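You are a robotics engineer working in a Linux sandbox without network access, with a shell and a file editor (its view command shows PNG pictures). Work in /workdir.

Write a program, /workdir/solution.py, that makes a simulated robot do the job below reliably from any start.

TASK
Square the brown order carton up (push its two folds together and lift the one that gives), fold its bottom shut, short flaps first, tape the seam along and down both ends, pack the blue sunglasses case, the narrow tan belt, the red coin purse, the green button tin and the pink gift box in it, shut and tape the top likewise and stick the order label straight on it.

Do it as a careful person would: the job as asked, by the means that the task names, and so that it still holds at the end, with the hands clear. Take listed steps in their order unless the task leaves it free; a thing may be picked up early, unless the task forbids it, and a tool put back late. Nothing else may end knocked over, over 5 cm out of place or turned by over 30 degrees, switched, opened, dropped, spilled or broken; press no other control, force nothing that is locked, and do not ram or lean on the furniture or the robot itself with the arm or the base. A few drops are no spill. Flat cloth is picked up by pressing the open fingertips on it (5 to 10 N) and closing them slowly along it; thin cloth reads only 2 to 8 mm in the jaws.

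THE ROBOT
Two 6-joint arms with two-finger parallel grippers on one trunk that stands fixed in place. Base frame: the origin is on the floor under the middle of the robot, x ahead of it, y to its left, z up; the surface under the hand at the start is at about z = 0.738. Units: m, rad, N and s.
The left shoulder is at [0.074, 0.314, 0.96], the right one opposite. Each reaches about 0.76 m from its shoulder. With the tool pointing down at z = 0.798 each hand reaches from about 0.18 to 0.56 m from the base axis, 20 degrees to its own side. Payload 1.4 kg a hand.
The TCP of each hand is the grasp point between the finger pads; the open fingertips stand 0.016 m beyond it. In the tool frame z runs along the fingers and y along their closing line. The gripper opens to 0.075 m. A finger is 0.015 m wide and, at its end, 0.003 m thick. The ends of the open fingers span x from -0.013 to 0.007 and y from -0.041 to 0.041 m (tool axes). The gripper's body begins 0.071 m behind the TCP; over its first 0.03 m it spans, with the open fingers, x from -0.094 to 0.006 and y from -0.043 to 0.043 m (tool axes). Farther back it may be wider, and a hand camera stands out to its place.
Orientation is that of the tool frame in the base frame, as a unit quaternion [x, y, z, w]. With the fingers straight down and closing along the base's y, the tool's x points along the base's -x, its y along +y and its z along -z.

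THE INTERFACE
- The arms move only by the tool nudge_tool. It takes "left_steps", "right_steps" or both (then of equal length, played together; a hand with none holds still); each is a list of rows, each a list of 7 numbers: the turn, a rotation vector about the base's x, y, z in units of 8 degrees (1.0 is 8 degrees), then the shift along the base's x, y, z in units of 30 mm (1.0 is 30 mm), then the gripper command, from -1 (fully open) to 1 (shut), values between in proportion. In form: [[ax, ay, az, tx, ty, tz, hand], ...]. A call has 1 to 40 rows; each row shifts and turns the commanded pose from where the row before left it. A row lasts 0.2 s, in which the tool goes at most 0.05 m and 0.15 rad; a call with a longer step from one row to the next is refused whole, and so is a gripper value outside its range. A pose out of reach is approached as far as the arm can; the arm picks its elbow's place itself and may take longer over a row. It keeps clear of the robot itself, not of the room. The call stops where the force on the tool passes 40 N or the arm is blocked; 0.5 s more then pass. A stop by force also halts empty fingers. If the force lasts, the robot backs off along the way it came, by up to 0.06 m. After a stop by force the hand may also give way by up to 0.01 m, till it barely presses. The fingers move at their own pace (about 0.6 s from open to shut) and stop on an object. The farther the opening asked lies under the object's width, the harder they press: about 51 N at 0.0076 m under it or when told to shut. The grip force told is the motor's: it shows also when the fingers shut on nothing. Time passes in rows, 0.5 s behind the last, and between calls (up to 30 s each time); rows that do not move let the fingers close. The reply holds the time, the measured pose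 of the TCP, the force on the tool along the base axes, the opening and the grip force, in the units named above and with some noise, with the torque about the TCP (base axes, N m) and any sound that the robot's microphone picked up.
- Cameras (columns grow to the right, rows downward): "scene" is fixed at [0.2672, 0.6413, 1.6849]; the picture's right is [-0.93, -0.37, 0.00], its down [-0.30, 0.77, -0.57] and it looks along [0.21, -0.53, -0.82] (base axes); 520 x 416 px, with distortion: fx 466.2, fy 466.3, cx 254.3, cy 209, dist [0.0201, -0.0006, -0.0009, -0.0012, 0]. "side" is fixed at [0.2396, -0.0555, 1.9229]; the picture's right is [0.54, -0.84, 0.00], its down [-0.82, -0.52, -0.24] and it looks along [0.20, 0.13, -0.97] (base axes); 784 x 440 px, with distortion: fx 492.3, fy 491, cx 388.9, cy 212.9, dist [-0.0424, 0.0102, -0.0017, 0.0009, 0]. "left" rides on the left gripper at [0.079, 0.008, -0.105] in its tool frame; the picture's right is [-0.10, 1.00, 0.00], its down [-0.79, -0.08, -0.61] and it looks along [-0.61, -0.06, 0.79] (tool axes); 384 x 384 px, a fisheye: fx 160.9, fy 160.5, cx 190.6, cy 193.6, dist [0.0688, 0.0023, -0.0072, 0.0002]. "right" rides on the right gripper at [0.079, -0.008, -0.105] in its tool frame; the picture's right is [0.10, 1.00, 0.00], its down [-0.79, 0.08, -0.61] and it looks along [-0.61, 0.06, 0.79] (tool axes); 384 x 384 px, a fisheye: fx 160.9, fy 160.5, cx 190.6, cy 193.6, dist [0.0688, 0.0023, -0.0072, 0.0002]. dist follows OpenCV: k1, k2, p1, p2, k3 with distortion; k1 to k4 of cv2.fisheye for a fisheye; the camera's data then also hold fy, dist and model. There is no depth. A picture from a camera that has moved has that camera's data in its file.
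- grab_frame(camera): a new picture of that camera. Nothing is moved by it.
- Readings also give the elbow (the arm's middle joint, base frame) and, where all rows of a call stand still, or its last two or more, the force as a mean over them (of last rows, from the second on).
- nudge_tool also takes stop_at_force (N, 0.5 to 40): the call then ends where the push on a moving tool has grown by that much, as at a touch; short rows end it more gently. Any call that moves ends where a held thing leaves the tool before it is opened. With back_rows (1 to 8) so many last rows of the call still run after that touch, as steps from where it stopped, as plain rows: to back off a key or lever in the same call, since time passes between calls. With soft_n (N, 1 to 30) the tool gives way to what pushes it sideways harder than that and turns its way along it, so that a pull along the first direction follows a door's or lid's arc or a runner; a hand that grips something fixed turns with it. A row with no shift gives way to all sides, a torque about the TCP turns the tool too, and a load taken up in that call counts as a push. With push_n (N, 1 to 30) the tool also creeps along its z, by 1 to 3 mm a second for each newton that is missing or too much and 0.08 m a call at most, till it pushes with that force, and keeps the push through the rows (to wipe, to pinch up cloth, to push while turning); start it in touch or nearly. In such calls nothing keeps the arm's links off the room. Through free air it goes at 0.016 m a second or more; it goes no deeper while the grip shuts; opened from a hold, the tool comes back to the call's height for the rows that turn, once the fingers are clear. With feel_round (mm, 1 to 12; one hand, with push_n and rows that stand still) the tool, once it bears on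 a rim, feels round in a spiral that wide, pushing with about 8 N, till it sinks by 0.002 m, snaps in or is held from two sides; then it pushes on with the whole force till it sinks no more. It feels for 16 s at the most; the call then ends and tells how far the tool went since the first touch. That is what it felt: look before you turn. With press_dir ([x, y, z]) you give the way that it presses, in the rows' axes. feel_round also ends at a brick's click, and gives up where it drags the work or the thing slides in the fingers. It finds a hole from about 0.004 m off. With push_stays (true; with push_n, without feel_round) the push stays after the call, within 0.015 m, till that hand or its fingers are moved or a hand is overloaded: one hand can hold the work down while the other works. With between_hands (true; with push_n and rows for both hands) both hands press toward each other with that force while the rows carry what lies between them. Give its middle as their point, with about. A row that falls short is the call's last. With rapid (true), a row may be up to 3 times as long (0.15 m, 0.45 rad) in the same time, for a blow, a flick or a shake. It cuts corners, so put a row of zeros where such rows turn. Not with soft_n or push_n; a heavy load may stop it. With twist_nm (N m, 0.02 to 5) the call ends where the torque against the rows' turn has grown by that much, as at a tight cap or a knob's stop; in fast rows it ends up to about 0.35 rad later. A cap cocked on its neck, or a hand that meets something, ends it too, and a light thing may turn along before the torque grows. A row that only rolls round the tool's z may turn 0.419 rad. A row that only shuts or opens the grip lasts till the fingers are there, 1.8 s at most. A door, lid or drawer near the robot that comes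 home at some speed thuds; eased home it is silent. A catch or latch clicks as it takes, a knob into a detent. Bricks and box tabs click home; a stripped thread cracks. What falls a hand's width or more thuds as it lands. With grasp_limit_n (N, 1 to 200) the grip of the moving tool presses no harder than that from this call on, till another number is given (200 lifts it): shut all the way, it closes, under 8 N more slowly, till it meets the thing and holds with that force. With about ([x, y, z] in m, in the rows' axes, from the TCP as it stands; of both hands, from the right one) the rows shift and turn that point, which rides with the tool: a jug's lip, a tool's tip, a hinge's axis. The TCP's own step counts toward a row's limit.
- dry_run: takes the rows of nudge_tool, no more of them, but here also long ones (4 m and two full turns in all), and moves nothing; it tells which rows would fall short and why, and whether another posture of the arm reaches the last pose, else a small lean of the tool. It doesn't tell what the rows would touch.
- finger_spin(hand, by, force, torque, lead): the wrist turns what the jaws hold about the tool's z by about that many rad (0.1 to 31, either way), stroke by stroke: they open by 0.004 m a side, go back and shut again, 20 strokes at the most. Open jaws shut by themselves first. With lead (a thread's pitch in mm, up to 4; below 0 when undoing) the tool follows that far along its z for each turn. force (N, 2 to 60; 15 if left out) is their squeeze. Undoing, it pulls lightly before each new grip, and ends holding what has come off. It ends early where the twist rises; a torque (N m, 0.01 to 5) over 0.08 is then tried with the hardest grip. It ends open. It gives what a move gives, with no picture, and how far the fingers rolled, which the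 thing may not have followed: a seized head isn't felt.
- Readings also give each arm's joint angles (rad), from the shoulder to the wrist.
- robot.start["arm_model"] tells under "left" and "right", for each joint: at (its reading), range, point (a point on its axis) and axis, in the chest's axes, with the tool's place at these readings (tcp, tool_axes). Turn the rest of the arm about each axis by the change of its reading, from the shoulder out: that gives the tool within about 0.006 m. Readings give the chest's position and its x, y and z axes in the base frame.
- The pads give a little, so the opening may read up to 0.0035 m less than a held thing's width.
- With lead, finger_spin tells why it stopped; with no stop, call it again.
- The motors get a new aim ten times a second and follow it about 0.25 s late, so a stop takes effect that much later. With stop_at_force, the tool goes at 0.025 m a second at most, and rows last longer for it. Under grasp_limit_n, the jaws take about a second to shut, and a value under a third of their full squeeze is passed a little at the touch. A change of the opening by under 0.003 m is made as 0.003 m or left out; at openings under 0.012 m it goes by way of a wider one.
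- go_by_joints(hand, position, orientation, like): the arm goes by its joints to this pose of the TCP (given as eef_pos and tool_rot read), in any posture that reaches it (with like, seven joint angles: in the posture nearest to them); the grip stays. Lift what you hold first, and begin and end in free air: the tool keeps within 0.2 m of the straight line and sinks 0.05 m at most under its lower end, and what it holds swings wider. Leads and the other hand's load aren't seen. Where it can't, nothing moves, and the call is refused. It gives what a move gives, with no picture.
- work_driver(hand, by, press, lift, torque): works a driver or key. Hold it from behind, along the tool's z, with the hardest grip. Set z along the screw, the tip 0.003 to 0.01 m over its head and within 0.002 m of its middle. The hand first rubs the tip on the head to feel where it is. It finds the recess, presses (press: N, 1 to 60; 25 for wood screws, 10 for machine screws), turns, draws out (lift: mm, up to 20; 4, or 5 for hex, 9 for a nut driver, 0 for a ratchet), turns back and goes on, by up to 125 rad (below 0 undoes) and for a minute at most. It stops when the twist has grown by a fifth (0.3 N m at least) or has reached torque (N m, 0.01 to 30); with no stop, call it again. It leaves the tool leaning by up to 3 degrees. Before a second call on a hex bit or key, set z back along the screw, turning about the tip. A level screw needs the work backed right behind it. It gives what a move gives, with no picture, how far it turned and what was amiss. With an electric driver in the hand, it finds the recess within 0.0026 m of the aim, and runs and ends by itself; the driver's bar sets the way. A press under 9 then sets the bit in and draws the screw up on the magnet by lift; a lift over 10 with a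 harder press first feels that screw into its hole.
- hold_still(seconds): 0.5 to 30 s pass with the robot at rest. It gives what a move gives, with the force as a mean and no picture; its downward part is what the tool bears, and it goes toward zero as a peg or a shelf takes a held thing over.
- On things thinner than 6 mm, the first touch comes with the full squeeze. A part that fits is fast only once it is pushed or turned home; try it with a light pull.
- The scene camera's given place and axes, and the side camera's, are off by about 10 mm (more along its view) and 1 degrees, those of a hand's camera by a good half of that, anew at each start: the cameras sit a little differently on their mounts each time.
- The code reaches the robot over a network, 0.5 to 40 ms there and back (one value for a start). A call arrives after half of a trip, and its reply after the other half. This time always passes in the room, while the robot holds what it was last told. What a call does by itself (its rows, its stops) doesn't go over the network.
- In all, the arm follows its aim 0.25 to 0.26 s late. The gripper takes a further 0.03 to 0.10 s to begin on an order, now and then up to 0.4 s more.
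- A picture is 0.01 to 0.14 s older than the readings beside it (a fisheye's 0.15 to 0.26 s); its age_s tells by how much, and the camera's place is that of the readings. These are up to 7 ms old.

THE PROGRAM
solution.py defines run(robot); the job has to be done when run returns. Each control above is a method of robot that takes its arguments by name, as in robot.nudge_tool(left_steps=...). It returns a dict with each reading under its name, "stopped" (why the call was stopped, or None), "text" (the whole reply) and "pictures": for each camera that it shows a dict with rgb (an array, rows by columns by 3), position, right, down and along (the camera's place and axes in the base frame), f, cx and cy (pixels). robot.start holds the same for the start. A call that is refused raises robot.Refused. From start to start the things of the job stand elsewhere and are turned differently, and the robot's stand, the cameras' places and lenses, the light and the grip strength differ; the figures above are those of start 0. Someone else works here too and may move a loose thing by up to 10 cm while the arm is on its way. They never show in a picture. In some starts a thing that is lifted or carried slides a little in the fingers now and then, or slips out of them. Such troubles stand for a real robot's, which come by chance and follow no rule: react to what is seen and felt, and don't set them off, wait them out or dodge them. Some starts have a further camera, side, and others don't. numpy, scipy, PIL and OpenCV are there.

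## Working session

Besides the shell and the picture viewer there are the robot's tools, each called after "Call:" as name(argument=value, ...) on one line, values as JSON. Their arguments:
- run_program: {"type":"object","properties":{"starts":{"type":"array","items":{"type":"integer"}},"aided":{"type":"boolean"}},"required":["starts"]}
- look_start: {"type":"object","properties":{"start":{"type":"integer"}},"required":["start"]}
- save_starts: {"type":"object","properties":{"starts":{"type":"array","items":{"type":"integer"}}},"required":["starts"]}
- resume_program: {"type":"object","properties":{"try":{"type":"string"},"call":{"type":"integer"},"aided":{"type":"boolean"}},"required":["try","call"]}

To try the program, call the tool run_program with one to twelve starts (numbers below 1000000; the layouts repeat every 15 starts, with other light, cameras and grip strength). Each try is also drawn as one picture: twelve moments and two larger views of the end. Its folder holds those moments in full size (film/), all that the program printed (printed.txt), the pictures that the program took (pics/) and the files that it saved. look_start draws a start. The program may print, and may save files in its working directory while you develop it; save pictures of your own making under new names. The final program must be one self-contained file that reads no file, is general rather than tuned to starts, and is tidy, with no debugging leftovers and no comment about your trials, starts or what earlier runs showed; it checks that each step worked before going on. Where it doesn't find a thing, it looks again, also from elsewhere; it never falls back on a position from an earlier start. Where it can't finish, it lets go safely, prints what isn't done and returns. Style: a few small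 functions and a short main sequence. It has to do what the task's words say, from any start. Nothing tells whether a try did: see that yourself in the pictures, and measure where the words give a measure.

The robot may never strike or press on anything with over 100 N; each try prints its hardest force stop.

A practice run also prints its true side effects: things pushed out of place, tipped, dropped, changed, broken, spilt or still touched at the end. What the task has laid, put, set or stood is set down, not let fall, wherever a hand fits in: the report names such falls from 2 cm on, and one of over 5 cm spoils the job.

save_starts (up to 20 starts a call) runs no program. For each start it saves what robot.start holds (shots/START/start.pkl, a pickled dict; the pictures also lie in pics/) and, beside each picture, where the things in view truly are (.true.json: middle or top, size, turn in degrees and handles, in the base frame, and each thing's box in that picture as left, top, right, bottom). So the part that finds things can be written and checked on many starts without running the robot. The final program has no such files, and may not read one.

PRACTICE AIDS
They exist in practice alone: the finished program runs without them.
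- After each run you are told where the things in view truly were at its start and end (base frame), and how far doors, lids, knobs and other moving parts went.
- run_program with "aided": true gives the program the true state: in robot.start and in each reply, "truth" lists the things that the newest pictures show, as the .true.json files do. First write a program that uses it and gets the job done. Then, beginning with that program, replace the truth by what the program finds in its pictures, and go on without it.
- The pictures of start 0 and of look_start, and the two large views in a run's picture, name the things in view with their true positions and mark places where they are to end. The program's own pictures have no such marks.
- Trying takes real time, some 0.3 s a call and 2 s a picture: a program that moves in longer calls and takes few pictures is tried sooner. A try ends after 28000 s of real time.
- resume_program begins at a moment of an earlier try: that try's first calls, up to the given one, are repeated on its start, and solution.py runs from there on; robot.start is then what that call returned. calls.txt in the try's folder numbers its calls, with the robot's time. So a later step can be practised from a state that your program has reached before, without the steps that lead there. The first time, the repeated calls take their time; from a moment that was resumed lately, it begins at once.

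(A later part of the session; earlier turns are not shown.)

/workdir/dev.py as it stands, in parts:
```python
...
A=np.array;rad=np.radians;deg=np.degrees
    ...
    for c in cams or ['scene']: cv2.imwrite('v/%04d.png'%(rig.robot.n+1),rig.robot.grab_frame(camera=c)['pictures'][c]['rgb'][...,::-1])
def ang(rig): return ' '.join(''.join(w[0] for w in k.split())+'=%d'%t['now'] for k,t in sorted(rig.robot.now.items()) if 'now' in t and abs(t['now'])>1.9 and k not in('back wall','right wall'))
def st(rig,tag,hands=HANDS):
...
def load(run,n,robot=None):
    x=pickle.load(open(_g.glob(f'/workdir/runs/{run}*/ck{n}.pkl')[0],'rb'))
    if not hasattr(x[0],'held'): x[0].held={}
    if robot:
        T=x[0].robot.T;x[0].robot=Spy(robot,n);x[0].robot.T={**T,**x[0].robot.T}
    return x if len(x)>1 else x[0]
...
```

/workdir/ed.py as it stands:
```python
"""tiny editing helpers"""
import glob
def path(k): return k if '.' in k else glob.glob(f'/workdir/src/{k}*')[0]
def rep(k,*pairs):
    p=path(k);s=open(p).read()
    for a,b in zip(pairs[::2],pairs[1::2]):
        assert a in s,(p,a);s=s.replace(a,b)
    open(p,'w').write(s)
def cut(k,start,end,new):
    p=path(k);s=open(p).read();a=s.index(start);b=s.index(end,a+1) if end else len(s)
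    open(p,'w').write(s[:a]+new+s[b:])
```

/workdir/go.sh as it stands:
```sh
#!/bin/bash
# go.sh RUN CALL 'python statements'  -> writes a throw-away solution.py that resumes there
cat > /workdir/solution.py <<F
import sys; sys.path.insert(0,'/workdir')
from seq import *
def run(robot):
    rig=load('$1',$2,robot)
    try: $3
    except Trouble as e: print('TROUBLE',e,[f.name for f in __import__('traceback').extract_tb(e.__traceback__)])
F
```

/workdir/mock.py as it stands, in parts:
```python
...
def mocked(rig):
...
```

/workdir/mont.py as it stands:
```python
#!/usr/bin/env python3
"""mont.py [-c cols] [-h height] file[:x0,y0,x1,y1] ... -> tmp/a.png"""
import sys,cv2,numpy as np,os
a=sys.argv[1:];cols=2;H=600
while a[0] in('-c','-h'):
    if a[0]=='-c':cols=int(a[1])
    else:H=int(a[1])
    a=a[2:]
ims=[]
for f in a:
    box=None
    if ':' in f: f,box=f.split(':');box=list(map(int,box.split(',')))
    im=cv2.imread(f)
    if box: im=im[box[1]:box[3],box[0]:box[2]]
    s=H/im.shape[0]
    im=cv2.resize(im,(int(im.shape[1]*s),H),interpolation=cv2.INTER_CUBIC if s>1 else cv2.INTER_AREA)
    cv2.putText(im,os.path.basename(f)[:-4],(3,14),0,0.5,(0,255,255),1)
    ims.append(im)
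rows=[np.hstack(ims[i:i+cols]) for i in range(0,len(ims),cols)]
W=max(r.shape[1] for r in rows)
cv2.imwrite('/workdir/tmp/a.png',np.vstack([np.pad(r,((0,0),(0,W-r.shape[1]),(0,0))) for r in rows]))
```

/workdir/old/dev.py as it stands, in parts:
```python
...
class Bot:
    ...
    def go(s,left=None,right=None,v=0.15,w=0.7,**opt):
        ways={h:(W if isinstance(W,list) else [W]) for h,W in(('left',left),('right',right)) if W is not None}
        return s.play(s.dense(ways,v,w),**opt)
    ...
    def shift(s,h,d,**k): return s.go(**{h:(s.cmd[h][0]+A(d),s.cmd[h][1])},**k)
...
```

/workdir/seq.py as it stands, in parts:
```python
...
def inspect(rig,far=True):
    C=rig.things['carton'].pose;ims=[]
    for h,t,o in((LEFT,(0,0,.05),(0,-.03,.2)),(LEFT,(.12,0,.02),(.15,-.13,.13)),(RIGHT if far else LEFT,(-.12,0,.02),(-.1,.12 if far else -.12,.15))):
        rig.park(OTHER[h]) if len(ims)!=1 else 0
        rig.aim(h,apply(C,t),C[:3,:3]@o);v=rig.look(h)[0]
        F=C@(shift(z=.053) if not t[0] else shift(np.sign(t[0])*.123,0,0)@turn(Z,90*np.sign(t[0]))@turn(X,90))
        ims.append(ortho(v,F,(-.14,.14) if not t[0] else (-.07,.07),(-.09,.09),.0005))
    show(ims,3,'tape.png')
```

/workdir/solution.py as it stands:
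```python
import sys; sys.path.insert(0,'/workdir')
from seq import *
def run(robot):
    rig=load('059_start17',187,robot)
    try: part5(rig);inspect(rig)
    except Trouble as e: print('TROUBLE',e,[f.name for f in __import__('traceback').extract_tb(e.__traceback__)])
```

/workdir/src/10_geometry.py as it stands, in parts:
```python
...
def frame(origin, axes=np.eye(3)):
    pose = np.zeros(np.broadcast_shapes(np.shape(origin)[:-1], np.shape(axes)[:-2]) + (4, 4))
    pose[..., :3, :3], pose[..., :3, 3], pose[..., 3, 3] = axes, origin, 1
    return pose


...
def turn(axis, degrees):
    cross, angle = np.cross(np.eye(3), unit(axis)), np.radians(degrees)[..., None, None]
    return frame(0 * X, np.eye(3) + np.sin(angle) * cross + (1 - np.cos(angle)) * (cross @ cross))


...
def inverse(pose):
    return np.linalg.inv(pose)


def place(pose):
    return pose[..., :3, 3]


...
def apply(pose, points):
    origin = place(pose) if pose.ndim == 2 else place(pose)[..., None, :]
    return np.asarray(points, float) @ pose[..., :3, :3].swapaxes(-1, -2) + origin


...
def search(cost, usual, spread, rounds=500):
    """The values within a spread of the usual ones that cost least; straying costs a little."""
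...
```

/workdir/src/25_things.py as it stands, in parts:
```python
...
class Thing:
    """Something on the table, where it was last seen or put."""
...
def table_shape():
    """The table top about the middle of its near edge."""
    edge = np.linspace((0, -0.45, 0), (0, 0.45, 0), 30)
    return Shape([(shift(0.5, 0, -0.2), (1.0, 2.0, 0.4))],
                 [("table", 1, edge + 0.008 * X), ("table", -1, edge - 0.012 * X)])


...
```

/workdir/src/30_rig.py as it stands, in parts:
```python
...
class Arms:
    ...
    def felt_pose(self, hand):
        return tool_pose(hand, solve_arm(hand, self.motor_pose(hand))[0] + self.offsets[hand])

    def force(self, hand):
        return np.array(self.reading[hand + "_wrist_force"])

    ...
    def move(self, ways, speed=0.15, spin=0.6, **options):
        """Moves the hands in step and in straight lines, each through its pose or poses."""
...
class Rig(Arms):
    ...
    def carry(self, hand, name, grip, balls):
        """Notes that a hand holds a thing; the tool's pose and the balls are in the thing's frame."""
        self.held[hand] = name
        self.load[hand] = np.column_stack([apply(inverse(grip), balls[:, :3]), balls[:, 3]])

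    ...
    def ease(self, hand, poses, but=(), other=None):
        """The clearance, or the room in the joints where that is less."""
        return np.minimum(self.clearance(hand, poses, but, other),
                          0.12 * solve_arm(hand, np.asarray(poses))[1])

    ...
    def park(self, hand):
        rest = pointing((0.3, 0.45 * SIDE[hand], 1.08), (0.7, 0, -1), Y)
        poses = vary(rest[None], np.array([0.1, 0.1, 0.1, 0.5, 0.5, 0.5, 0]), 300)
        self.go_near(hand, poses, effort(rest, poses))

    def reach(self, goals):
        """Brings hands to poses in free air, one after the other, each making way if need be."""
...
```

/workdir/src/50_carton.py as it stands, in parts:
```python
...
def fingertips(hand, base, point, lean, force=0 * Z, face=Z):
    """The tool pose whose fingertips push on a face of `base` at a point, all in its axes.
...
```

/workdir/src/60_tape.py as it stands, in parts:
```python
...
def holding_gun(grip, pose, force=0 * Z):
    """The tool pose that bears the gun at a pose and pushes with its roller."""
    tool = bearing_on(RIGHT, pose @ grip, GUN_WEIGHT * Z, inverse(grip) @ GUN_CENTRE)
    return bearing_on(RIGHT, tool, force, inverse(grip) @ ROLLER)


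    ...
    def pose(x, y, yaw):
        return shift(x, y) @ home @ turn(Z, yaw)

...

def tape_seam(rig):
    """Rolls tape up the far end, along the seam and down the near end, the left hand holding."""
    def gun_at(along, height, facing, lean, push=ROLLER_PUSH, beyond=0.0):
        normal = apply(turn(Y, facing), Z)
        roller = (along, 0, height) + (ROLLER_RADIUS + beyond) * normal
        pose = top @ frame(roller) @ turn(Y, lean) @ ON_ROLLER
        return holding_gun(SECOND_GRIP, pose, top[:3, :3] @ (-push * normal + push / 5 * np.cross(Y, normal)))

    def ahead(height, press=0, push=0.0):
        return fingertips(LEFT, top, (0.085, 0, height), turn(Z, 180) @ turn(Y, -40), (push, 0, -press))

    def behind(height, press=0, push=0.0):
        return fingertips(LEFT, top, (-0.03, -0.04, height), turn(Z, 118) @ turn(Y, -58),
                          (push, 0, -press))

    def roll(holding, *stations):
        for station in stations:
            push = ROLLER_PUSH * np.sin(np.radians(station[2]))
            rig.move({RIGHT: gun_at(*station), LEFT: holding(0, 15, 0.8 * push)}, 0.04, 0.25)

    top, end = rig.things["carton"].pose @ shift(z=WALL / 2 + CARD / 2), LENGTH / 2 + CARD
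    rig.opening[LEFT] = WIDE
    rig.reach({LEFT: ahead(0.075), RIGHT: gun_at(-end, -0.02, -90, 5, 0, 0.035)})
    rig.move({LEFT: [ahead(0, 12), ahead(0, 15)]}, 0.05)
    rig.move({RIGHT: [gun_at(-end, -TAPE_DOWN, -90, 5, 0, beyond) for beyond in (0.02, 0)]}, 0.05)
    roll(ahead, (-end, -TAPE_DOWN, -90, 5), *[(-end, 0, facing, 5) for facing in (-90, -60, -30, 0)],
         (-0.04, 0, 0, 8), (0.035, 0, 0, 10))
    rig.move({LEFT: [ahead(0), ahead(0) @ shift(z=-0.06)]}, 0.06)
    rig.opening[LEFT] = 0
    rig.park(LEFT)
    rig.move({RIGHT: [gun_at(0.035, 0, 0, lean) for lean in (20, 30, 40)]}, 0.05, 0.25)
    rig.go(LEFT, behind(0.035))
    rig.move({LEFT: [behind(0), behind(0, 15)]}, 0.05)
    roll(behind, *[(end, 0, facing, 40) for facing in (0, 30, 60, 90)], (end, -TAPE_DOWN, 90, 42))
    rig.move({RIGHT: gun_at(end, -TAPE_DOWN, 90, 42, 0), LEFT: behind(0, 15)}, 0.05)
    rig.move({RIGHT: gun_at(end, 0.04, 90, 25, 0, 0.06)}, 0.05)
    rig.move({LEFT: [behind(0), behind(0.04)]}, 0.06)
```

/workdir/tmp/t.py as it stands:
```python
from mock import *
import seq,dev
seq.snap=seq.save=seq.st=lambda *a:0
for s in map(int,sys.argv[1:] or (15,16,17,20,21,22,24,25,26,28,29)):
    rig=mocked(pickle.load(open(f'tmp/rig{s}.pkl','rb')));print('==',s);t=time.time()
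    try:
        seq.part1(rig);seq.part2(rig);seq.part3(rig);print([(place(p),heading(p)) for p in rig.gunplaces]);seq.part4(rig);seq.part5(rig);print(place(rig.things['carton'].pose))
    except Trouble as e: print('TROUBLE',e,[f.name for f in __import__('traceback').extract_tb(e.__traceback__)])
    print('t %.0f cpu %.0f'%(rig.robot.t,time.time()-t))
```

Call:
resume_program(try="059_start17", call=187, aided=true)

```text
start 17: the program ran to its end; ended at 414 s after 30 calls; force stops 0; side effects: none; picture: runs/060_start17/film.png
truly, at the start (base frame, m): brown order carton middle [0.393, 0.117, 0.738], turned -79.0 degrees; blue sunglasses case middle [0.454, 0.428, 0.757], turned 132.0 degrees; brown order carton inside top [0.349, 0.109, 0.824], turned -79.0 degrees; narrow tan belt middle [0.422, 0.337, 0.754], turned 129.0 degrees; red coin purse middle [0.495, 0.513, 0.752], turned 134.0 degrees; green button tin middle [0.359, 0.415, 0.751], turned 149.0 degrees; pink gift box middle [0.555, 0.439, 0.755], turned 123.0 degrees; order label middle [0.429, -0.47, 0.811], turned -97.0 degrees; brown order carton back bottom flap middle [0.332, -0.067, 0.747], turned to 0.0 degrees (shut 90.0, open 0.0); brown order carton front bottom flap middle [0.301, 0.099, 0.738], turned to 0.0 degrees (shut 90.0, open 0.0); brown order carton left bottom flap middle [0.298, 0.135, 0.744], turned to 0.0 degrees (shut 90.0, open 0.0); brown order carton back wall middle [0.425, -0.05, 0.747], turned to 178.0 degrees (shut 90.0, open 0.0); brown order carton left wall middle [0.387, 0.151, 0.744], turned to 2.0 degrees (shut 90.0, open 0.0); brown order carton back top flap middle [0.517, -0.033, 0.747], turned to 0.0 degrees (shut 90.0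, open 0.0); brown order carton front top flap middle [0.486, 0.134, 0.738], turned to 0.0 degrees (shut 90.0, open 0.0); brown order carton left top flap middle [0.475, 0.168, 0.744], turned to 0.0 degrees (shut 90.0, open 0.0)
truly, at the end (base frame, m): brown order carton middle [0.416, -0.052, 0.872], turned -21.0 degrees; blue sunglasses case middle [0.454, 0.428, 0.757], turned 132.0 degrees; brown order carton inside top [0.447, 0.029, 0.917], turned -21.0 degrees; narrow tan belt middle [0.422, 0.337, 0.754], turned 129.0 degrees; red coin purse middle [0.495, 0.513, 0.752], turned 134.0 degrees; green button tin middle [0.359, 0.415, 0.751], turned 149.0 degrees; pink gift box middle [0.555, 0.439, 0.755], turned 123.0 degrees; order label middle [0.429, -0.47, 0.811], turned -97.0 degrees; brown order carton right bottom flap middle [0.524, 0.001, 0.918], turned to 92.0 degrees (shut 90.0, open 0.0); brown order carton front bottom flap middle [0.432, -0.012, 0.923], turned to 90.3 degrees (shut 90.0, open 0.0); brown order carton right wall middle [0.564, -0.016, 0.872], turned to 87.8 degrees (shut 90.0, open 0.0); brown order carton back bottom flap middle [0.469, 0.067, 0.923], turned to 90.3 degrees (shut 90.0, open 0.0); brown order carton left bottom flap middle [0.376, 0.055, 0.917], turned to 92.6 degrees (shut 90.0, open 0.0); brown order carton back wall middle [0.484, 0.108, 0.872], turned to 92.2 degrees (shut 90.0, open 0.0); brown order carton right top flap middle [0.564, -0.016, 0.782], turned to 0.0 degrees (shut 90.0, open 0.0); brown order carton front top flap middle [0.416, -0.052, 0.778], turned to 0.1 degrees (shut 90.0, open 0.0)
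truly, parts that move: brown order carton back bottom flap turns from 90 (shut) to 0 (open) degrees: 0 at the start, 0 to 90.3 on the way, 90.3 at the end; brown order carton front bottom flap turns from 90 (shut) to 0 (open) degrees: 0 at the start, 0 to 90.4 on the way, 90.3 at the end; brown order carton left bottom flap turns from 90 (shut) to 0 (open) degrees: 0 at the start, 0 to 92.6 on the way, 92.6 at the end; brown order carton back wall turns from 90 (shut) to 0 (open) degrees: 178 at the start, 92.2 to 178 on the way, 92.2 at the end; brown order carton left wall turns from 90 (shut) to 0 (open) degrees: 2 at the start, 2 to 87.8 on the way, 87.8 at the end; brown order carton back top flap turns from 90 (shut) to 0 (open) degrees: 0 at the start, 0 to 0.7 on the way, 0.7 at the end; brown order carton front top flap turns from 90 (shut) to 0 (open) degrees: 0 at the start, 0 to 0.2 on the way, 0.1 at the end; brown order carton left top flap turns from 90 (shut) to 0 (open) degrees: 0 at the start, 0 to 0 on the way, -0 at the end
052, 0.872] -21.0 90 roller [-245  357 -144] lam 91 tilt 57 inhand [ 8  0 -1] [-86 -18  -1] Ltip [-29 -39  46]
190 lay_gun L[0 0 0] R[-3  1  5] | bbf=90 fbf=90 lbf=92 rbf=92 [0.416, -0.052, 0.872] -21.0 90 roller [-240  358 -160] lam 90 tilt 57 inhand [ 8 -1  0] [-85 -18   0] Ltip [-29 -39  46]
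191 release L[ 0  0 -1] R[-1  0  0] | bbf=90 fbf=90 lbf=92 rbf=92 [0.416, -0.052, 0.872] -21.0 90 roller [-242  356 -160] lam 90 tilt 57 inhand [ 8 -3  0] [-86 -20   0] Ltip [-29 -39  46]
192 lay_gun L[ 0  1 -1] R[1 1 0] | bbf=90 fbf=90 lbf=92 rbf=92 [0.416, -0.052, 0.872] -21.0 90 
193 _go2 L[-1  0 -1] R[3 0 0] | bbf=90 fbf=90 lbf=92 lw=87 rbf=92 [0.416, -0.052, 0.872] -21.0 90 
196 _go2 L[ 0  0 -1] R[ 0 -1  0] | bbf=90 fbf=90 lbf=92 lw=87 rbf=92 [0.416, -0.052, 0.872] -21.0 90 
  see 198 tape gun 0.81  [ 0.469 -0.258] -56  moved 5 
199 _go2 L[ 1  0 -1] R[0 1 1] | bbf=90 fbf=90 lbf=92 rbf=92 [0.416, -0.052, 0.872] -21.0 90 
200 take_gun L[-1 -1 -2] R[1 0 0] | bbf=90 fbf=90 lbf=92 rbf=92 [0.416, -0.052, 0.872] -21.0 90 
201 take_gun L[ 0  1 -1] R[2 0 3] | bbf=90 fbf=90 lbf=92 rbf=92 [0.416, -0.052, 0.872] -21.0 90 
202 take_gun L[-1  1 -1] R[ 1  0 -6] | bbf=90 fbf=90 lbf=92 rbf=92 [0.416, -0.052, 0.872] -21.0 90 roller [  27  124 -252] lam -50 tilt 47 inhand [-92 -27 -40] [-15 -11  14] Ltip [-29 -39  46]
203 lay_gun L[0 0 0] R[ 1  0 -4] | bbf=90 fbf=90 lbf=92 lw=87 rbf=92 [0.416, -0.052, 0.872] -21.0 90 roller [ 105  398 -250] lam -54 tilt 47 inhand [-89 -29 -37] [-12 -13  15] Ltip [-29 -39  46]
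204 lay_gun L[ 0 -1 -1] R[-4  1 12] | bbf=90 fbf=90 lbf=92 lw=87 rbf=92 [0.416, -0.052, 0.872] -21.0 90 roller [ 107  398 -260] lam -54 tilt 47 inhand [-92 -28 -37] [-14 -11  16] Ltip [-29 -39  46]
205 release L[ 0  0 -1] R[ 0 -2  2] | bbf=90 fbf=90 lbf=92 rbf=92 [0.416, -0.052, 0.872] -21.0 90 roller [ 104  398 -263] lam -54 tilt 47 inhand [-90 -28 -36] [-13 -11  18] Ltip [-29 -39  46]
206 lay_gun L[ 0  0 -1] R[-1  0 -1] | bbf=90 fbf=90 lbf=92 lw=87 rbf=92 [0.416, -0.052, 0.872] -21.0 90 
CK 206 t=394
207 _go2 L[ 0  1 -1] R[-1  1 -2] | bbf=90 fbf=90 lbf=92 lw=87 rbf=92 [0.416, -0.052, 0.872] -21.0 90 
208 _go2 L[0 0 1] R[0 0 0] | bbf=90 fbf=90 lbf=92 lw=87 rbf=92 [0.416, -0.052, 0.872] -21.0 90 
211 _go2 L[0 0 0] R[ 1  0 -1] | bbf=90 fbf=90 lbf=92 lw=87 rbf=92 [0.416, -0.052, 0.872] -21.0 90 
214 _go2 L[-1 -1 -1] R[ 0  0 -1] | bbf=90 lbf=92 lw=87 [0.416, -0.052, 0.872] -21.0 90 
215 _go2 L[ 0  0 -2] R[-2 -1 -1] | bbf=90 fbf=90 lbf=92 rbf=92 [0.416, -0.052, 0.872] -21.0 90
```

View /workdir/runs/060_start17/tape.png

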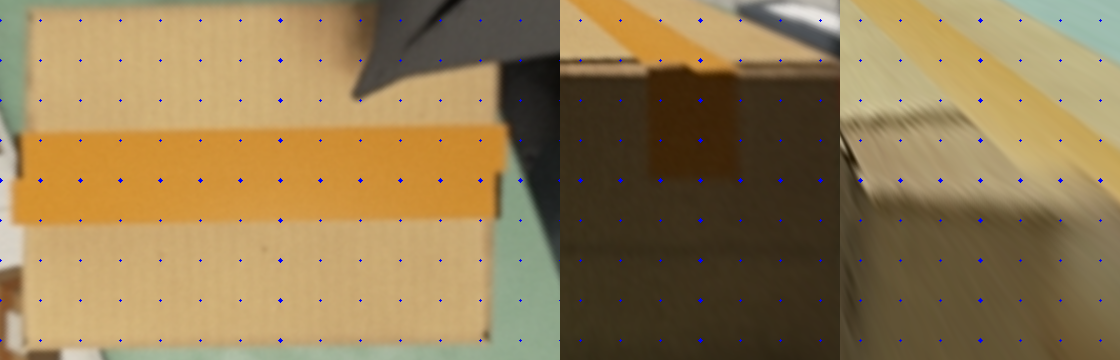

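```bash
cd /workdir && ls runs/060_start17/v; ./py -c "
from dev import *
r=load('060',206);print(r.things['tape gun'].pose, r.robot.T['red tape gun'])
import json
print([ (s,os.path.exists(f'shots/{s}/pics/000_side.png')) for s in (17,21,28)])
"; ./mont.py -c 2 -h 700 runs/060_start17/v/0217.png runs/060_start17/v/0213.png
```

```text
0195.pkl
0195.png
0198.pkl
0198.png
0210.pkl
0210.png
0213.pkl
0213.png
0217.pkl
0217.png
fit0198.png
[[ 0.998  0.065  0.     0.393]
 [-0.065  0.998  0.    -0.331]
 [ 0.     0.     1.     0.765]
 [ 0.     0.     0.     1.   ]] {'name': 'red tape gun', 'centre': [0.411, -0.323, 0.765], 'size': [0.307, 0.125, 0.058], 'yaw': -3.0, 'tilt': 0, 'foot_top_z': [0.736, 0.794], 'handles': [[0.316, -0.335, 0.765]]}
[(17, True), (21, True), (28, True)]
```

View /workdir/tmp/a.png

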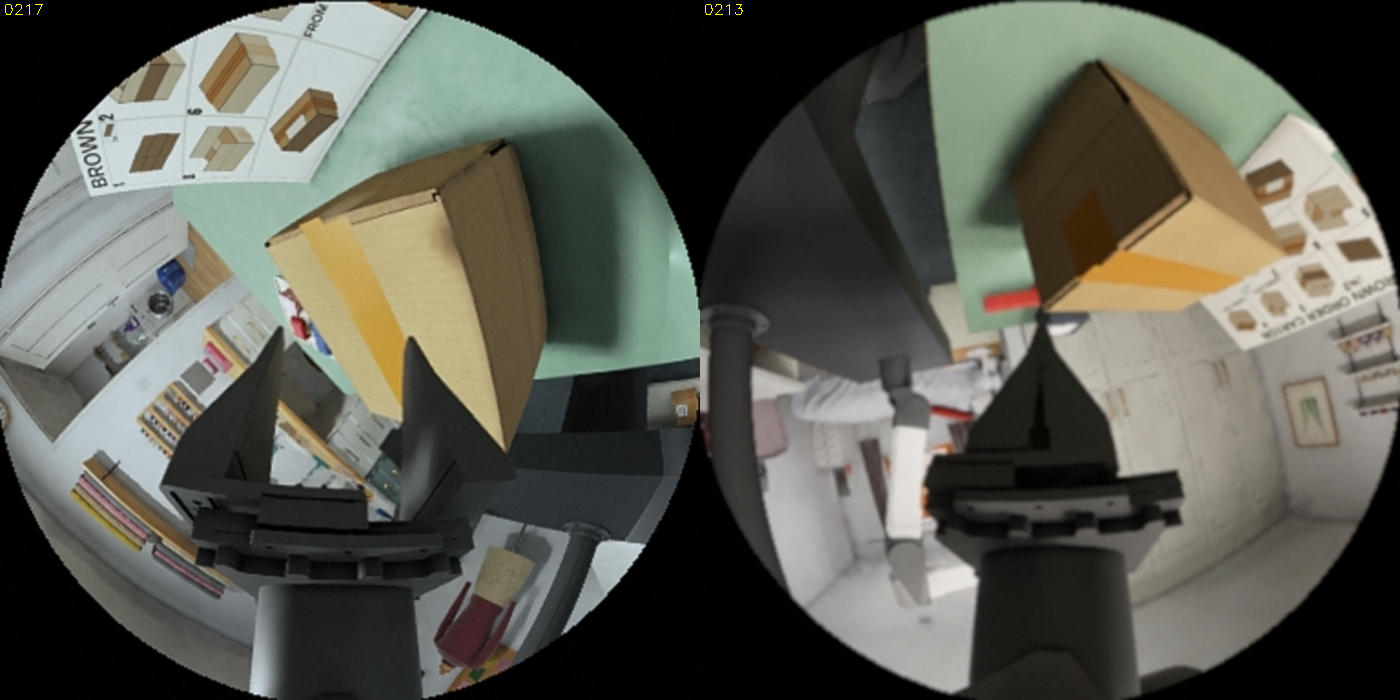

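```bash
cd /workdir && ./py - <<'E'
from ed import *
rep('60','9, 0.06\n','9, 0.07\n')
cut('60','def tape_seam',None,'''def tape_seam(rig):
    """Rolls tape up the far end, along the seam and down the near end, the left hand holding."""
    def gun_at(along, height, facing, lean, push=0.0):
        normal = apply(turn(Y, facing), Z)
        roller = (along, 0, height) + ROLLER_RADIUS * normal + trim
        return holding_gun(SECOND_GRIP, top @ frame(roller) @ turn(Y, lean) @ ON_ROLLER,
                           top[:3, :3] @ (-push * normal))

    def ahead(height, press=0, push=0.0):
        return fingertips(LEFT, top, (0.06, 0, height), turn(Z, 180) @ turn(Y, -40), (push, 0, -press))

    def behind(height, press=0, push=0.0):
        return fingertips(LEFT, top, (-0.03, -0.04, height), turn(Z, 118) @ turn(Y, -58),
                          (push, 0, -press))

    def roll(holding, *stations):
        """Presses the roller on through the stations and keeps the soft wrist on its track."""
        for along, height, facing, lean, push in stations:
            ways = {RIGHT: gun_at(along, height, facing, lean, push)}
            if holding:
                ways[LEFT] = holding(0, 14, 0.35 * push * facing / 90)
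            rig.move(ways, 0.04, 0.25)
            felt = place(inverse(top) @ rig.felt_pose(RIGHT) @ inverse(SECOND_GRIP) @ ROLLER)
            trim[:2] = np.clip(trim[:2] + 0.6 * ((along, 0) - felt[:2]), -0.02, 0.02) * (not facing, 1)

    top, trim = rig.things["carton"].pose @ shift(z=WALL / 2 + CARD / 2), np.zeros(3)
    end, firm, light = LENGTH / 2 + CARD, ROLLER_PUSH, 2
    rig.opening[LEFT] = WIDE
    rig.reach({LEFT: ahead(0.075), RIGHT: gun_at(-end - 0.035, -0.02, -90, 5)})
    rig.move({LEFT: ahead(0, 14)}, 0.04)
    rig.move({RIGHT: gun_at(-end - 0.02, -TAPE_DOWN, -90, 5)}, 0.05)
    roll(ahead, (-end, -TAPE_DOWN, -90, 5, light), (-end, -TAPE_DOWN, -90, 5, firm),
         (-end, -0.015, -90, 5, firm), (-end, -0.008, -90, 5, light), (0.005 - end, 0, 0, 5, light),
         (0.02 - end, 0, 0, 5, firm), (-0.04, 0, 0, 10, firm))
    rig.move({LEFT: [ahead(0), ahead(0) @ shift(z=-0.06)]}, 0.06)
    rig.opening[LEFT] = 0
    rig.park(LEFT)
    roll(None, (0.01, 0, 0, 25, firm), (0.06, 0, 0, 40, firm))
    rig.go(LEFT, behind(0.035))
    rig.move({LEFT: [behind(0), behind(0, 14)]}, 0.05)
    roll(behind, (end - 0.02, 0, 0, 40, firm), (end - 0.005, 0, 0, 40, light),
         (end, 0.005, 90, 40, 0), (end, -0.012, 90, 40, light), (end, -0.02, 90, 41, firm),
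         (end, -TAPE_DOWN, 90, 43, firm), (end, -TAPE_DOWN, 90, 43, 0))
    rig.move({RIGHT: gun_at(end + 0.06, 0.04, 90, 25)}, 0.05)
    rig.move({LEFT: [behind(0), behind(0.04)]}, 0.06)


''')
rep('dev.py',"abs(t['now'])>1.9 and","abs(t['now'])>1.9 and not(getattr(rig,'trace',0)==2 and abs(t['now']-90)<4) and","if not hasattr(x[0],'held'): x[0].held={}","x[0].__dict__.setdefault('held',{});x[0].trace=0")
rep('seq.py',"(-.1,.12 if far else -.12,.15)","(-.14,.14 if far else -.12,.06)")
E
./py tmp/t.py 17 21 26 | grep -v array; ./go.sh 059_start17 162 'rig.trace=2;part4(rig);rig.trace=0;part5(rig);inspect(rig)'
```

```text
== 17
[0.44  0.02  0.873]
t 298 cpu 13
== 21
!! near ['move', 'tape_seam', 'part4'] left 7 8 0.001 arm
!! near ['move', 'roll', 'tape_seam'] right 5 6 -0.009 arm
!! near ['move', 'roll', 'tape_seam'] left 5 6 -0.009 arm
!! near ['move', 'roll', 'tape_seam'] right 4 5 -0.017 arm
!! near ['move', 'roll', 'tape_seam'] left 4 5 -0.017 arm
!! near ['move', 'roll', 'tape_seam'] right 0 4 -0.014 arm
!! near ['move', 'roll', 'tape_seam'] left 0 4 -0.014 arm
!! near ['move', 'roll', 'tape_seam'] right 0 3 -0.002 arm
!! near ['move', 'roll', 'tape_seam'] left 0 3 -0.002 arm
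!! near ['move', 'roll', 'tape_seam'] right 7 8 -0.003 arm
!! near ['move', 'roll', 'tape_seam'] left 7 8 -0.003 arm
!! near ['move', 'roll', 'tape_seam'] right 4 5 -0.02 arm
!! near ['move', 'roll', 'tape_seam'] left 4 5 -0.02 arm
!! near ['move', 'tape_seam', 'part4'] right 2 14 -0.02 arm
!! near ['move', 'tape_seam', 'part4'] left 3 7 0.001 arm
[0.432 0.065 0.882]
t 320 cpu 15
== 26
[0.456 0.018 0.875]
t 306 cpu 14
```

Call:
resume_program(try="059_start17", call=162, aided=true)

```text
start 17: the program ran to its end; ended at 416 s after 57 calls; force stops 0; side effects: none; picture: runs/061_start17/film.png
truly, at the start (base frame, m): brown order carton middle [0.393, 0.117, 0.738], turned -79.0 degrees; blue sunglasses case middle [0.454, 0.428, 0.757], turned 132.0 degrees; brown order carton inside top [0.349, 0.109, 0.824], turned -79.0 degrees; narrow tan belt middle [0.422, 0.337, 0.754], turned 129.0 degrees; red coin purse middle [0.495, 0.513, 0.752], turned 134.0 degrees; green button tin middle [0.359, 0.415, 0.751], turned 149.0 degrees; pink gift box middle [0.555, 0.439, 0.755], turned 123.0 degrees; order label middle [0.429, -0.47, 0.811], turned -97.0 degrees; brown order carton back bottom flap middle [0.332, -0.067, 0.747], turned to 0.0 degrees (shut 90.0, open 0.0); brown order carton front bottom flap middle [0.301, 0.099, 0.738], turned to 0.0 degrees (shut 90.0, open 0.0); brown order carton left bottom flap middle [0.298, 0.135, 0.744], turned to 0.0 degrees (shut 90.0, open 0.0); brown order carton back wall middle [0.425, -0.05, 0.747], turned to 178.0 degrees (shut 90.0, open 0.0); brown order carton left wall middle [0.387, 0.151, 0.744], turned to 2.0 degrees (shut 90.0, open 0.0); brown order carton back top flap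 middle [0.517, -0.033, 0.747], turned to 0.0 degrees (shut 90.0, open 0.0); brown order carton front top flap middle [0.486, 0.134, 0.738], turned to 0.0 degrees (shut 90.0, open 0.0); brown order carton left top flap middle [0.475, 0.168, 0.744], turned to 0.0 degrees (shut 90.0, open 0.0)
truly, at the end (base frame, m): brown order carton middle [0.429, -0.062, 0.872], turned -18.0 degrees; blue sunglasses case middle [0.454, 0.428, 0.757], turned 132.0 degrees; brown order carton inside top [0.455, 0.021, 0.917], turned -18.0 degrees; narrow tan belt middle [0.422, 0.337, 0.754], turned 129.0 degrees; red coin purse middle [0.495, 0.513, 0.752], turned 134.0 degrees; green button tin middle [0.359, 0.415, 0.751], turned 149.0 degrees; pink gift box middle [0.555, 0.439, 0.755], turned 123.0 degrees; order label middle [0.429, -0.47, 0.811], turned -97.0 degrees; brown order carton right bottom flap middle [0.534, -0.003, 0.918], turned to 92.0 degrees (shut 90.0, open 0.0); brown order carton right wall middle [0.575, -0.017, 0.872], turned to 87.7 degrees (shut 90.0, open 0.0); brown order carton front bottom flap middle [0.442, -0.021, 0.923], turned to 90.3 degrees (shut 90.0, open 0.0); brown order carton back bottom flap middle [0.475, 0.06, 0.923], turned to 90.3 degrees (shut 90.0, open 0.0); brown order carton right top flap middle [0.575, -0.017, 0.782], turned to 0.0 degrees (shut 90.0, open 0.0); brown order carton front top flap middle [0.429, -0.061, 0.778], turned to 1.0 degrees (shut 90.0, open 0.0); brown order carton left bottom flap middle [0.383, 0.042, 0.917], turned to 92.5 degrees (shut 90.0, open 0.0); brown order carton back wall middle [0.488, 0.102, 0.872], turned to 92.3 degrees (shut 90.0, open 0.0)
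truly, parts that move: brown order carton back bottom flap turns from 90 (shut) to 0 (open) degrees: 0 at the start, 0 to 90.3 on the way, 90.3 at the end; brown order carton front bottom flap turns from 90 (shut) to 0 (open) degrees: 0 at the start, 0 to 90.3 on the way, 90.3 at the end; brown order carton left bottom flap turns from 90 (shut) to 0 (open) degrees: 0 at the start, 0 to 92.5 on the way, 92.5 at the end; brown order carton back wall turns from 90 (shut) to 0 (open) degrees: 178 at the start, 92.2 to 178 on the way, 92.3 at the end; brown order carton left wall turns from 90 (shut) to 0 (open) degrees: 2 at the start, 2 to 87.8 on the way, 87.7 at the end; brown order carton back top flap turns from 90 (shut) to 0 (open) degrees: 0 at the start, -0.6 to 0.2 on the way, 0.2 at the end; brown order carton front top flap turns from 90 (shut) to 0 (open) degrees: 0 at the start, 0 to 1 on the way, 1 at the end; brown order carton left top flap turns from 90 (shut) to 0 (open) degrees: 0 at the start, 0 to 0 on the way, -0 at the end
408, -0.05, 0.872] -21.0 90 roller [-29  -5  13] lam 11 tilt -0 inhand [1 1 2] [-92 -19   3] Ltip [ 263 -328  115]
  # 176 ['heard: rip, rip']
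176 roll L[ 0  0 -1] R[2 1 5] |  [0.408, -0.049, 0.872] -21.0 90 roller [21 -2 12] lam 25 tilt 0 inhand [2 2 2] [-91 -18   2] Ltip [ 263 -329  115]
  # 177 ['heard: rip, rip']
177 roll L[0 0 0] R[1 1 5] |  [0.408, -0.049, 0.872] -21.0 90 roller [64  3 11] lam 40 tilt 0 inhand [3 3 1] [-90 -18   1] Ltip [ 263 -329  115]
178 _go2 L[-2  0  0] R[0 0 5] |  [0.408, -0.049, 0.872] -21.0 90 roller [64  3 11] lam 40 tilt 0 inhand [3 3 0] [-90 -18   1] Ltip [-31 -40  41]
179 tape_seam L[ 0  0 14] R[0 0 5] |  [0.408, -0.049, 0.872] -21.0 90 roller [65  3 11] lam 40 tilt 0 inhand [3 2 0] [-90 -18   1] Ltip [-31 -42   1]
  # 180 ['heard: rip']
180 roll L[-1 -1 14] R[ 1 -2  3] |  [0.409, -0.049, 0.872] -21.0 90 roller [102   4  12] lam 41 tilt 1 inhand [4 2 0] [-89 -18   1] Ltip [-31 -42   1]
  # 181 ['heard: rip']
181 roll L[ 1 -1 14] R[ 0  0 -2] |  [0.409, -0.049, 0.872] -21.0 90 roller [121  -1  16] lam 41 tilt 0 inhand [ 5 -1  0] [-88 -21   0] Ltip [-31 -42   1]
182 roll L[ 0  0 14] R[-1  2 -3] |  [0.409, -0.049, 0.872] -21.0 90 roller [138  -1   8] lam 40 tilt 0 inhand [ 5 -4 -1] [-89 -23   0] Ltip [-31 -42   1]
183 roll L[ 0  1 14] R[-2  2 -2] |  [0.409, -0.049, 0.872] -21.0 90 roller [133   0  -7] lam 40 tilt 0 inhand [ 3 -5 -2] [-90 -24   0] Ltip [-31 -41   1]
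  # 184 ['heard: rip']
184 roll L[ 1  0 16] R[-4  1 -3] |  [0.429, -0.062, 0.872] -18.0 90 roller [113  10 -10] lam 45 tilt 1 inhand [ 2 -5 -2] [-91 -24  -1] Ltip [-23 -36   1]
  # 185 ['heard: rip']
185 roll L[ 1  0 16] R[-4  2 -3] |  [0.429, -0.062, 0.872] -18.0 90 roller [114   2 -58] lam 47 tilt 1 inhand [ 2 -5 -3] [-91 -22  -2] Ltip [-23 -36   1]
186 roll L[-1  0 12] R[ 0 -2 -4] |  [0.429, -0.062, 0.872] -18.0 90 roller [134  -8 -66] lam 43 tilt 0 inhand [ 7 -3 -1] [-86 -21  -2] Ltip [-28 -39   1]
  # 187 ['heard: snap']
187 tape_seam L[-2  0 12] R[-1 -1 -5] |  [0.429, -0.062, 0.872] -18.0 90 roller [196  -4  44] lam 25 tilt 0 inhand [ 6 -5  0] [-87 -25   1] Ltip [-28 -39   1]
188 tape_seam L[3 0 0] R[-1  0 -5] |  [0.429, -0.062, 0.872] -18.0 90 roller [196  -5  44] lam 25 tilt -0 inhand [ 6 -5  0] [-87 -25   1] Ltip [-30 -39  46]
188 taped L[3 0 0] R[-1  0 -5] |  [0.429, -0.062, 0.872] -18.0 90 roller [196  -5  44] lam 25 tilt -0 inhand [ 6 -5  0] [-87 -25   1] Ltip [-30 -39  46]
CK 189 t=364
  see 200 tape gun 0.81  [ 0.469 -0.26 ] -55  moved 5 
CK 208 t=397
```

```bash
cd /workdir && head -19 runs/061_start17/printed.txt | sed 's/inhand.*Ltip/Ltip/'
```

```text
163 _go2 L[1 0 1] R[ 0  0 -5] | bbf=52 fbf=52 [0.409, -0.048, 0.872] -21.0 90 roller [-244  358 -148] lam 90 tilt 57 Ltip [61  1 80]
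164 _go2 L[0 1 1] R[-5 -1 -5] | bbf=52 fbf=52 [0.409, -0.048, 0.872] -21.0 90 roller [-171    2  -16] lam 5 tilt 0 Ltip [61  0 80]
165 tape_seam L[-7  3 22] R[-3 -1 -4] |  [0.408, -0.05, 0.872] -21.0 90 roller [-172    2  -15] lam 5 tilt 0 Ltip [72 -3 -3]
166 tape_seam L[-6  4 22] R[ 4  2 -3] |  [0.408, -0.05, 0.872] -21.0 90 roller [-153    2  -69] lam 5 tilt 1 Ltip [72 -3 -3]
167 roll L[-6  4 23] R[ 6  0 -4] |  [0.408, -0.051, 0.872] -21.0 90 roller [-137   -1  -68] lam 5 tilt 0 Ltip [72 -2 -3]
168 roll L[-7  7 21] R[ 5 -3 -5] |  [0.408, -0.051, 0.872] -21.0 90 roller [-130   -1  -67] lam 4 tilt 0 Ltip [72 -2 -3]
  # 169 ['heard: rip']
169 roll L[-8  5 22] R[ 7 -3 -5] |  [0.408, -0.051, 0.872] -21.0 90 roller [-131   -1  -13] lam 4 tilt -0 Ltip [72 -2 -3]
170 roll L[-5  4 20] R[-2 -1 -6] |  [0.408, -0.051, 0.872] -21.0 90 roller [-137    0   -5] lam 5 tilt -0 Ltip [72 -1 -3]
171 roll L[-5  3 22] R[ 3  1 -3] |  [0.408, -0.051, 0.872] -21.0 90 roller [-130    1   11] lam 7 tilt 0 Ltip [72 -2 -3]
  # 172 ['heard: rip']
172 roll L[-5  4 20] R[ 6 -2  2] |  [0.408, -0.051, 0.872] -21.0 90 roller [-128    6    6] lam 10 tilt 1 Ltip [72 -2 -3]
  # 173 ['heard: rip, rip']
173 roll L[-5  3 21] R[2 0 8] |  [0.408, -0.051, 0.872] -21.0 90 roller [-30  -4  13] lam 12 tilt -0 Ltip [72 -2 -3]
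174 tape_seam L[2 0 0] R[3 0 5] |  [0.408, -0.051, 0.872] -21.0 90 roller [-30  -5  13] lam 12 tilt -0 Ltip [96  0 50]
175 _go2 L[-2 -1 -1] R[1 0 5] |  [0.408, -0.05, 0.872] -21.0 90 roller [-29  -5  13] lam 11 tilt -0 Ltip [ 263 -328  115]
  # 176 ['heard: rip, rip']
176 roll L[ 0  0 -1] R[2 1 5] |  [0.408, -0.049, 0.872] -21.0 90 roller [21 -2 12] lam 25 tilt 0 Ltip [ 263 -329  115]
  # 177 ['heard: rip, rip']
```

View /workdir/runs/061_start17/tape.png

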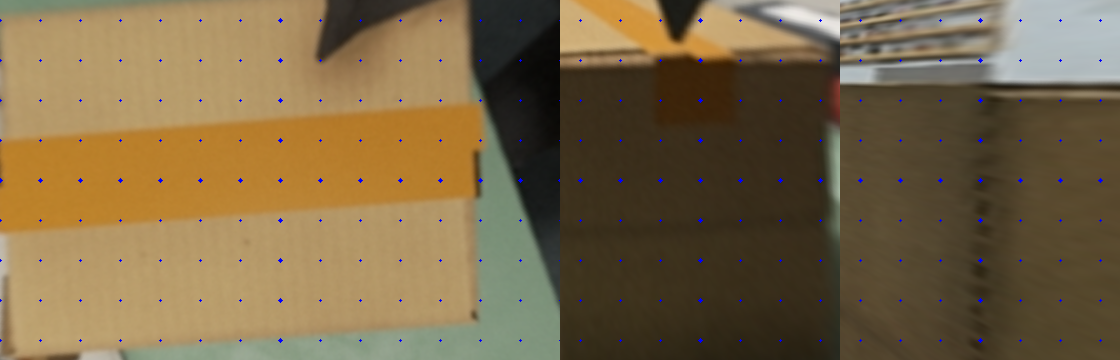

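```bash
cd /workdir && cat >> seq.py <<'E'
def fric(rig):
    top=rig.things['carton'].pose@shift(-.018,0,WALL/2+CARD/2)
    for op,yaw,lean,roll in((0,118,58,0),(0,118,40,0),(.02,118,58,0),(.05,118,58,0),(0,118,58,60)):
        P=lambda z,f=0,p=0:fingertips(LEFT,top,(-.01,-.04,z),turn(Z,yaw)@turn(Y,-lean)@turn(Z,roll),(p,0,-f))
        rig.opening[LEFT]=op;rig.move({LEFT:P(.02)});rig.move({LEFT:[P(0),P(0,14)]},.05);o=[]
        def note(): o.append('%s%s'%((place(inverse(top)@rig.felt_pose(LEFT)@FINGERTIP)*1000).round().astype(int),(rig.force(LEFT)@top[:3,:3]).round().astype(int)))
        note();rig.move({LEFT:frame(top[:3,0]*.01)@P(0,14)},.02);note();rig.move({LEFT:P(0,14)},.02);note()
        rig.move({LEFT:P(0,14,4)},.02);note();rig.move({LEFT:P(0,14)},.02);note();print(op,yaw,lean,roll,*o,rig.robot.now['brown order carton']['centre'])
        rig.move({LEFT:[P(0),P(.02)]},.05)
E
./go.sh 061_start17 189 'fric(rig)'
```

```text
(no output)
```

Call:
resume_program(try="061_start17", call=189, aided=true)

```text
start 17: the program ran to its end; ended at 413 s after 35 calls; force stops 0; side effects: ord gun is still touched; picture: runs/062_start17/film.png
truly, at the start (base frame, m): brown order carton middle [0.393, 0.117, 0.738], turned -79.0 degrees; blue sunglasses case middle [0.454, 0.428, 0.757], turned 132.0 degrees; brown order carton inside top [0.349, 0.109, 0.824], turned -79.0 degrees; narrow tan belt middle [0.422, 0.337, 0.754], turned 129.0 degrees; red coin purse middle [0.495, 0.513, 0.752], turned 134.0 degrees; green button tin middle [0.359, 0.415, 0.751], turned 149.0 degrees; pink gift box middle [0.555, 0.439, 0.755], turned 123.0 degrees; order label middle [0.429, -0.47, 0.811], turned -97.0 degrees; brown order carton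 back bottom flap middle [0.332, -0.067, 0.747], turned to 0.0 degrees (shut 90.0, open 0.0); brown order carton front bottom flap middle [0.301, 0.099, 0.738], turned to 0.0 degrees (shut 90.0, open 0.0); brown order carton left bottom flap middle [0.298, 0.135, 0.744], turned to 0.0 degrees (shut 90.0, open 0.0); brown order carton back wall middle [0.425, -0.05, 0.747], turned to 178.0 degrees (shut 90.0, open 0.0); brown order carton left wall middle [0.387, 0.151, 0.744], turned to 2.0 degrees (shut 90.0, open 0.0); brown order carton back top flap middle [0.517, -0.033, 0.747], turned to 0.0 degrees (shut 90.0, open 0.0); brown order carton front top flap middle [0.486, 0.134, 0.738], turned to 0.0 degrees (shut 90.0, open 0.0); brown order carton left top flap middle [0.475, 0.168, 0.744], turned to 0.0 degrees (shut 90.0, open 0.0)
truly, at the end (base frame, m): brown order carton middle [0.429, -0.062, 0.872], turned -18.0 degrees; blue sunglasses case middle [0.454, 0.428, 0.757], turned 132.0 degrees; brown order carton inside top [0.455, 0.021, 0.917], turned -18.0 degrees; narrow tan belt middle [0.422, 0.337, 0.754], turned 129.0 degrees; red coin purse middle [0.495, 0.513, 0.752], turned 134.0 degrees; green button tin middle [0.359, 0.415, 0.751], turned 149.0 degrees; pink gift box middle [0.555, 0.439, 0.755], turned 123.0 degrees; order label middle [0.429, -0.47, 0.811], turned -97.0 degrees; brown order carton back bottom flap middle [0.475, 0.06, 0.923], turned to 90.3 degrees (shut 90.0, open 0.0); red tape gun middle [0.245, 0.121, 1.11], turned -22.0 degrees; brown order carton back wall middle [0.488, 0.101, 0.872], turned to 92.3 degrees (shut 90.0, open 0.0); brown order carton right bottom flap middle [0.534, -0.003, 0.918], turned to 92.0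 degrees (shut 90.0, open 0.0); brown order carton left bottom flap middle [0.383, 0.042, 0.917], turned to 92.5 degrees (shut 90.0, open 0.0); brown order carton front bottom flap middle [0.442, -0.021, 0.923], turned to 90.2 degrees (shut 90.0, open 0.0); brown order carton right wall middle [0.575, -0.017, 0.872], turned to 87.7 degrees (shut 90.0, open 0.0); brown order carton left wall middle [0.342, 0.057, 0.872], turned to 87.7 degrees (shut 90.0, open 0.0)
truly, parts that move: brown order carton back bottom flap turns from 90 (shut) to 0 (open) degrees: 0 at the start, 0 to 90.3 on the way, 90.3 at the end; brown order carton front bottom flap turns from 90 (shut) to 0 (open) degrees: 0 at the start, 0 to 90.3 on the way, 90.2 at the end; brown order carton left bottom flap turns from 90 (shut) to 0 (open) degrees: 0 at the start, 0 to 92.5 on the way, 92.5 at the end; brown order carton back wall turns from 90 (shut) to 0 (open) degrees: 178 at the start, 92.2 to 178 on the way, 92.3 at the end; brown order carton left wall turns from 90 (shut) to 0 (open) degrees: 2 at the start, 2 to 87.8 on the way, 87.7 at the end; brown order carton back top flap turns from 90 (shut) to 0 (open) degrees: 0 at the start, -0.6 to 0 on the way, -0.4 at the end; brown order carton front top flap turns from 90 (shut) to 0 (open) degrees: 0 at the start, 0 to 0.2 on the way, 0.2 at the end; brown order carton left top flap turns from 90 (shut) to 0 (open) degrees: 0 at the start, 0 to 0 on the way, -0 at the end
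0 118 58 0 [-11 -41   1][ 1  1 14] [ -2 -41   1][-1  0 14] [-11 -41   1][ 2  0 13] [  0 -35   1][-1 -1 15] [ -9 -38   1][ 0  1 12] [0.429, -0.062, 0.872]
0 118 40 0 [ -6 -43   0][ 0 -1 17] [ -5 -42   0][-1 -1 15] [ -6 -43  -1][ 2 -1 16] [ -4 -41  -1][-3 -2 18] [ -6 -41   0][ 1  0 18] [0.429, -0.062, 0.872]
0.02 118 58 0 [-10 -41   0][ 1  0 14] [ -1 -40   1][ 0  0 15] [-10 -40   1][ 1  0 14] [ -2 -37   1][ 0  1 13] [ -9 -39   1][-1 -1 14] [0.429, -0.063, 0.872]
0.05 118 58 0 [ -9 -40   1][ 0 -1 15] [  0 -39   1][-1  0 15] [ -7 -39   1][ 2  1 12] [ -4 -36   1][-1  0 15] [ -8 -39   1][-1  0 14] [0.429, -0.063, 0.872]
0 118 58 60 [ -9 -42  -2][ 1 -1 13] [ -7 -42  -1][-5 -1 13] [ -9 -41  -2][ 2 -1 12] [ -7 -40  -2][-4  0 14] [ -9 -41  -2][ 1  0 13] [0.429, -0.062, 0.872]
```

```bash
cd /workdir && cat > tmp/s2.py <<'E'
from mock import *
import dev
rig=mocked(pickle.load(open('tmp/rig17.pkl','rb')));T={'table':Thing(table_shape(),shift(.2,0,.74))};rig.things=T
rig.opening={LEFT:0,RIGHT:.022};end=.123
ST=[(-end-.035,-.02,-90,5,0),(-end-.02,-.07,-90,5,0),(-end,-.07,-90,5),(-end,0,-90,5),(-end,0,0,5),(.06,0,0,40,0),(end,0,0,40,0),(end,0,90,41,0),(end,-.07,90,43,0),(end+.06,.04,90,25,0),(end,-.02,90,41),(end,-.07,90,43)]
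def gun_at(top,along,height,facing,lean,push=10):
    n=apply(turn(Y,facing),Z);r=(along,0,height)+.012*n
    return holding_gun(SECOND_GRIP,top@frame(r)@turn(Y,lean)@ON_ROLLER,top[:3,:3]@(-push*n))
rig.carry(RIGHT,'tape gun',SECOND_GRIP,GUN_BALLS)
for hd in (150,160):
  for cx,cy in ((.44,-.04),(.44,.02),(.44,.07),(.48,.02)):
    TOPS=[shift(cx,cy,.74+z)@turn(Z,hd) for z in(.107,.19)];PP=[A([gun_at(top,*s) for s in ST]) for top in TOPS]
    def cost(x,y,yaw,lean,roll):
        o=[]
        for top,P in zip(TOPS,PP):
            L=top@shift(x,y,.007)@turn(Z,yaw)@turn(X,roll)@turn(Y,-lean)@DOWN@inverse(FINGERTIP)
            o.append(rig.ease(LEFT,A([L]*5),['table'],other=P[5:10]).min())
        return max(0,.03-min(o))
    v=min([search(cost,(-.03,-.02,y0,30,r0),(.06,.04,60,12,25),200) for y0,r0 in((130,25),(130,-25))],key=lambda v:cost(*v))
    print(hd,cx,cy,'right',[int(1000*rig.ease(RIGHT,P,['table']).min()) for P in PP],'left %.0f'%(30-1000*cost(*v)),v.round(2),'%.0f'%(30-1000*cost(-.03,-.04,100,42,0)))
E
./py tmp/s2.py
```

```text
150 0.44 -0.04 right [27, 37] left 30 [ -0.02  -0.05 150.76  36.4  -33.43] -32
150 0.44 0.02 right [20, 21] left 22 [  0.02  -0.06 148.89  42.   -50.  ] -23
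150 0.44 0.07 right [12, 12] left -11 [  0.03  -0.06 186.6   35.95 -50.  ] -45
150 0.48 0.02 right [44, 43] left 14 [  0.03  -0.06 187.08  31.67 -50.  ] -72
160 0.44 -0.04 right [25, 44] left 30 [ -0.08  -0.05 122.5   37.49  10.25] 4
160 0.44 0.02 right [25, 36] left 30 [-0.08 -0.06 84.91 39.76 21.07] 5
160 0.44 0.07 right [22, 19] left 30 [ -0.03  -0.06 169.54  26.63 -48.89] 1
160 0.48 0.02 right [35, -25] left 30 [ -0.04  -0.04 165.83  29.96 -38.63] -12
```

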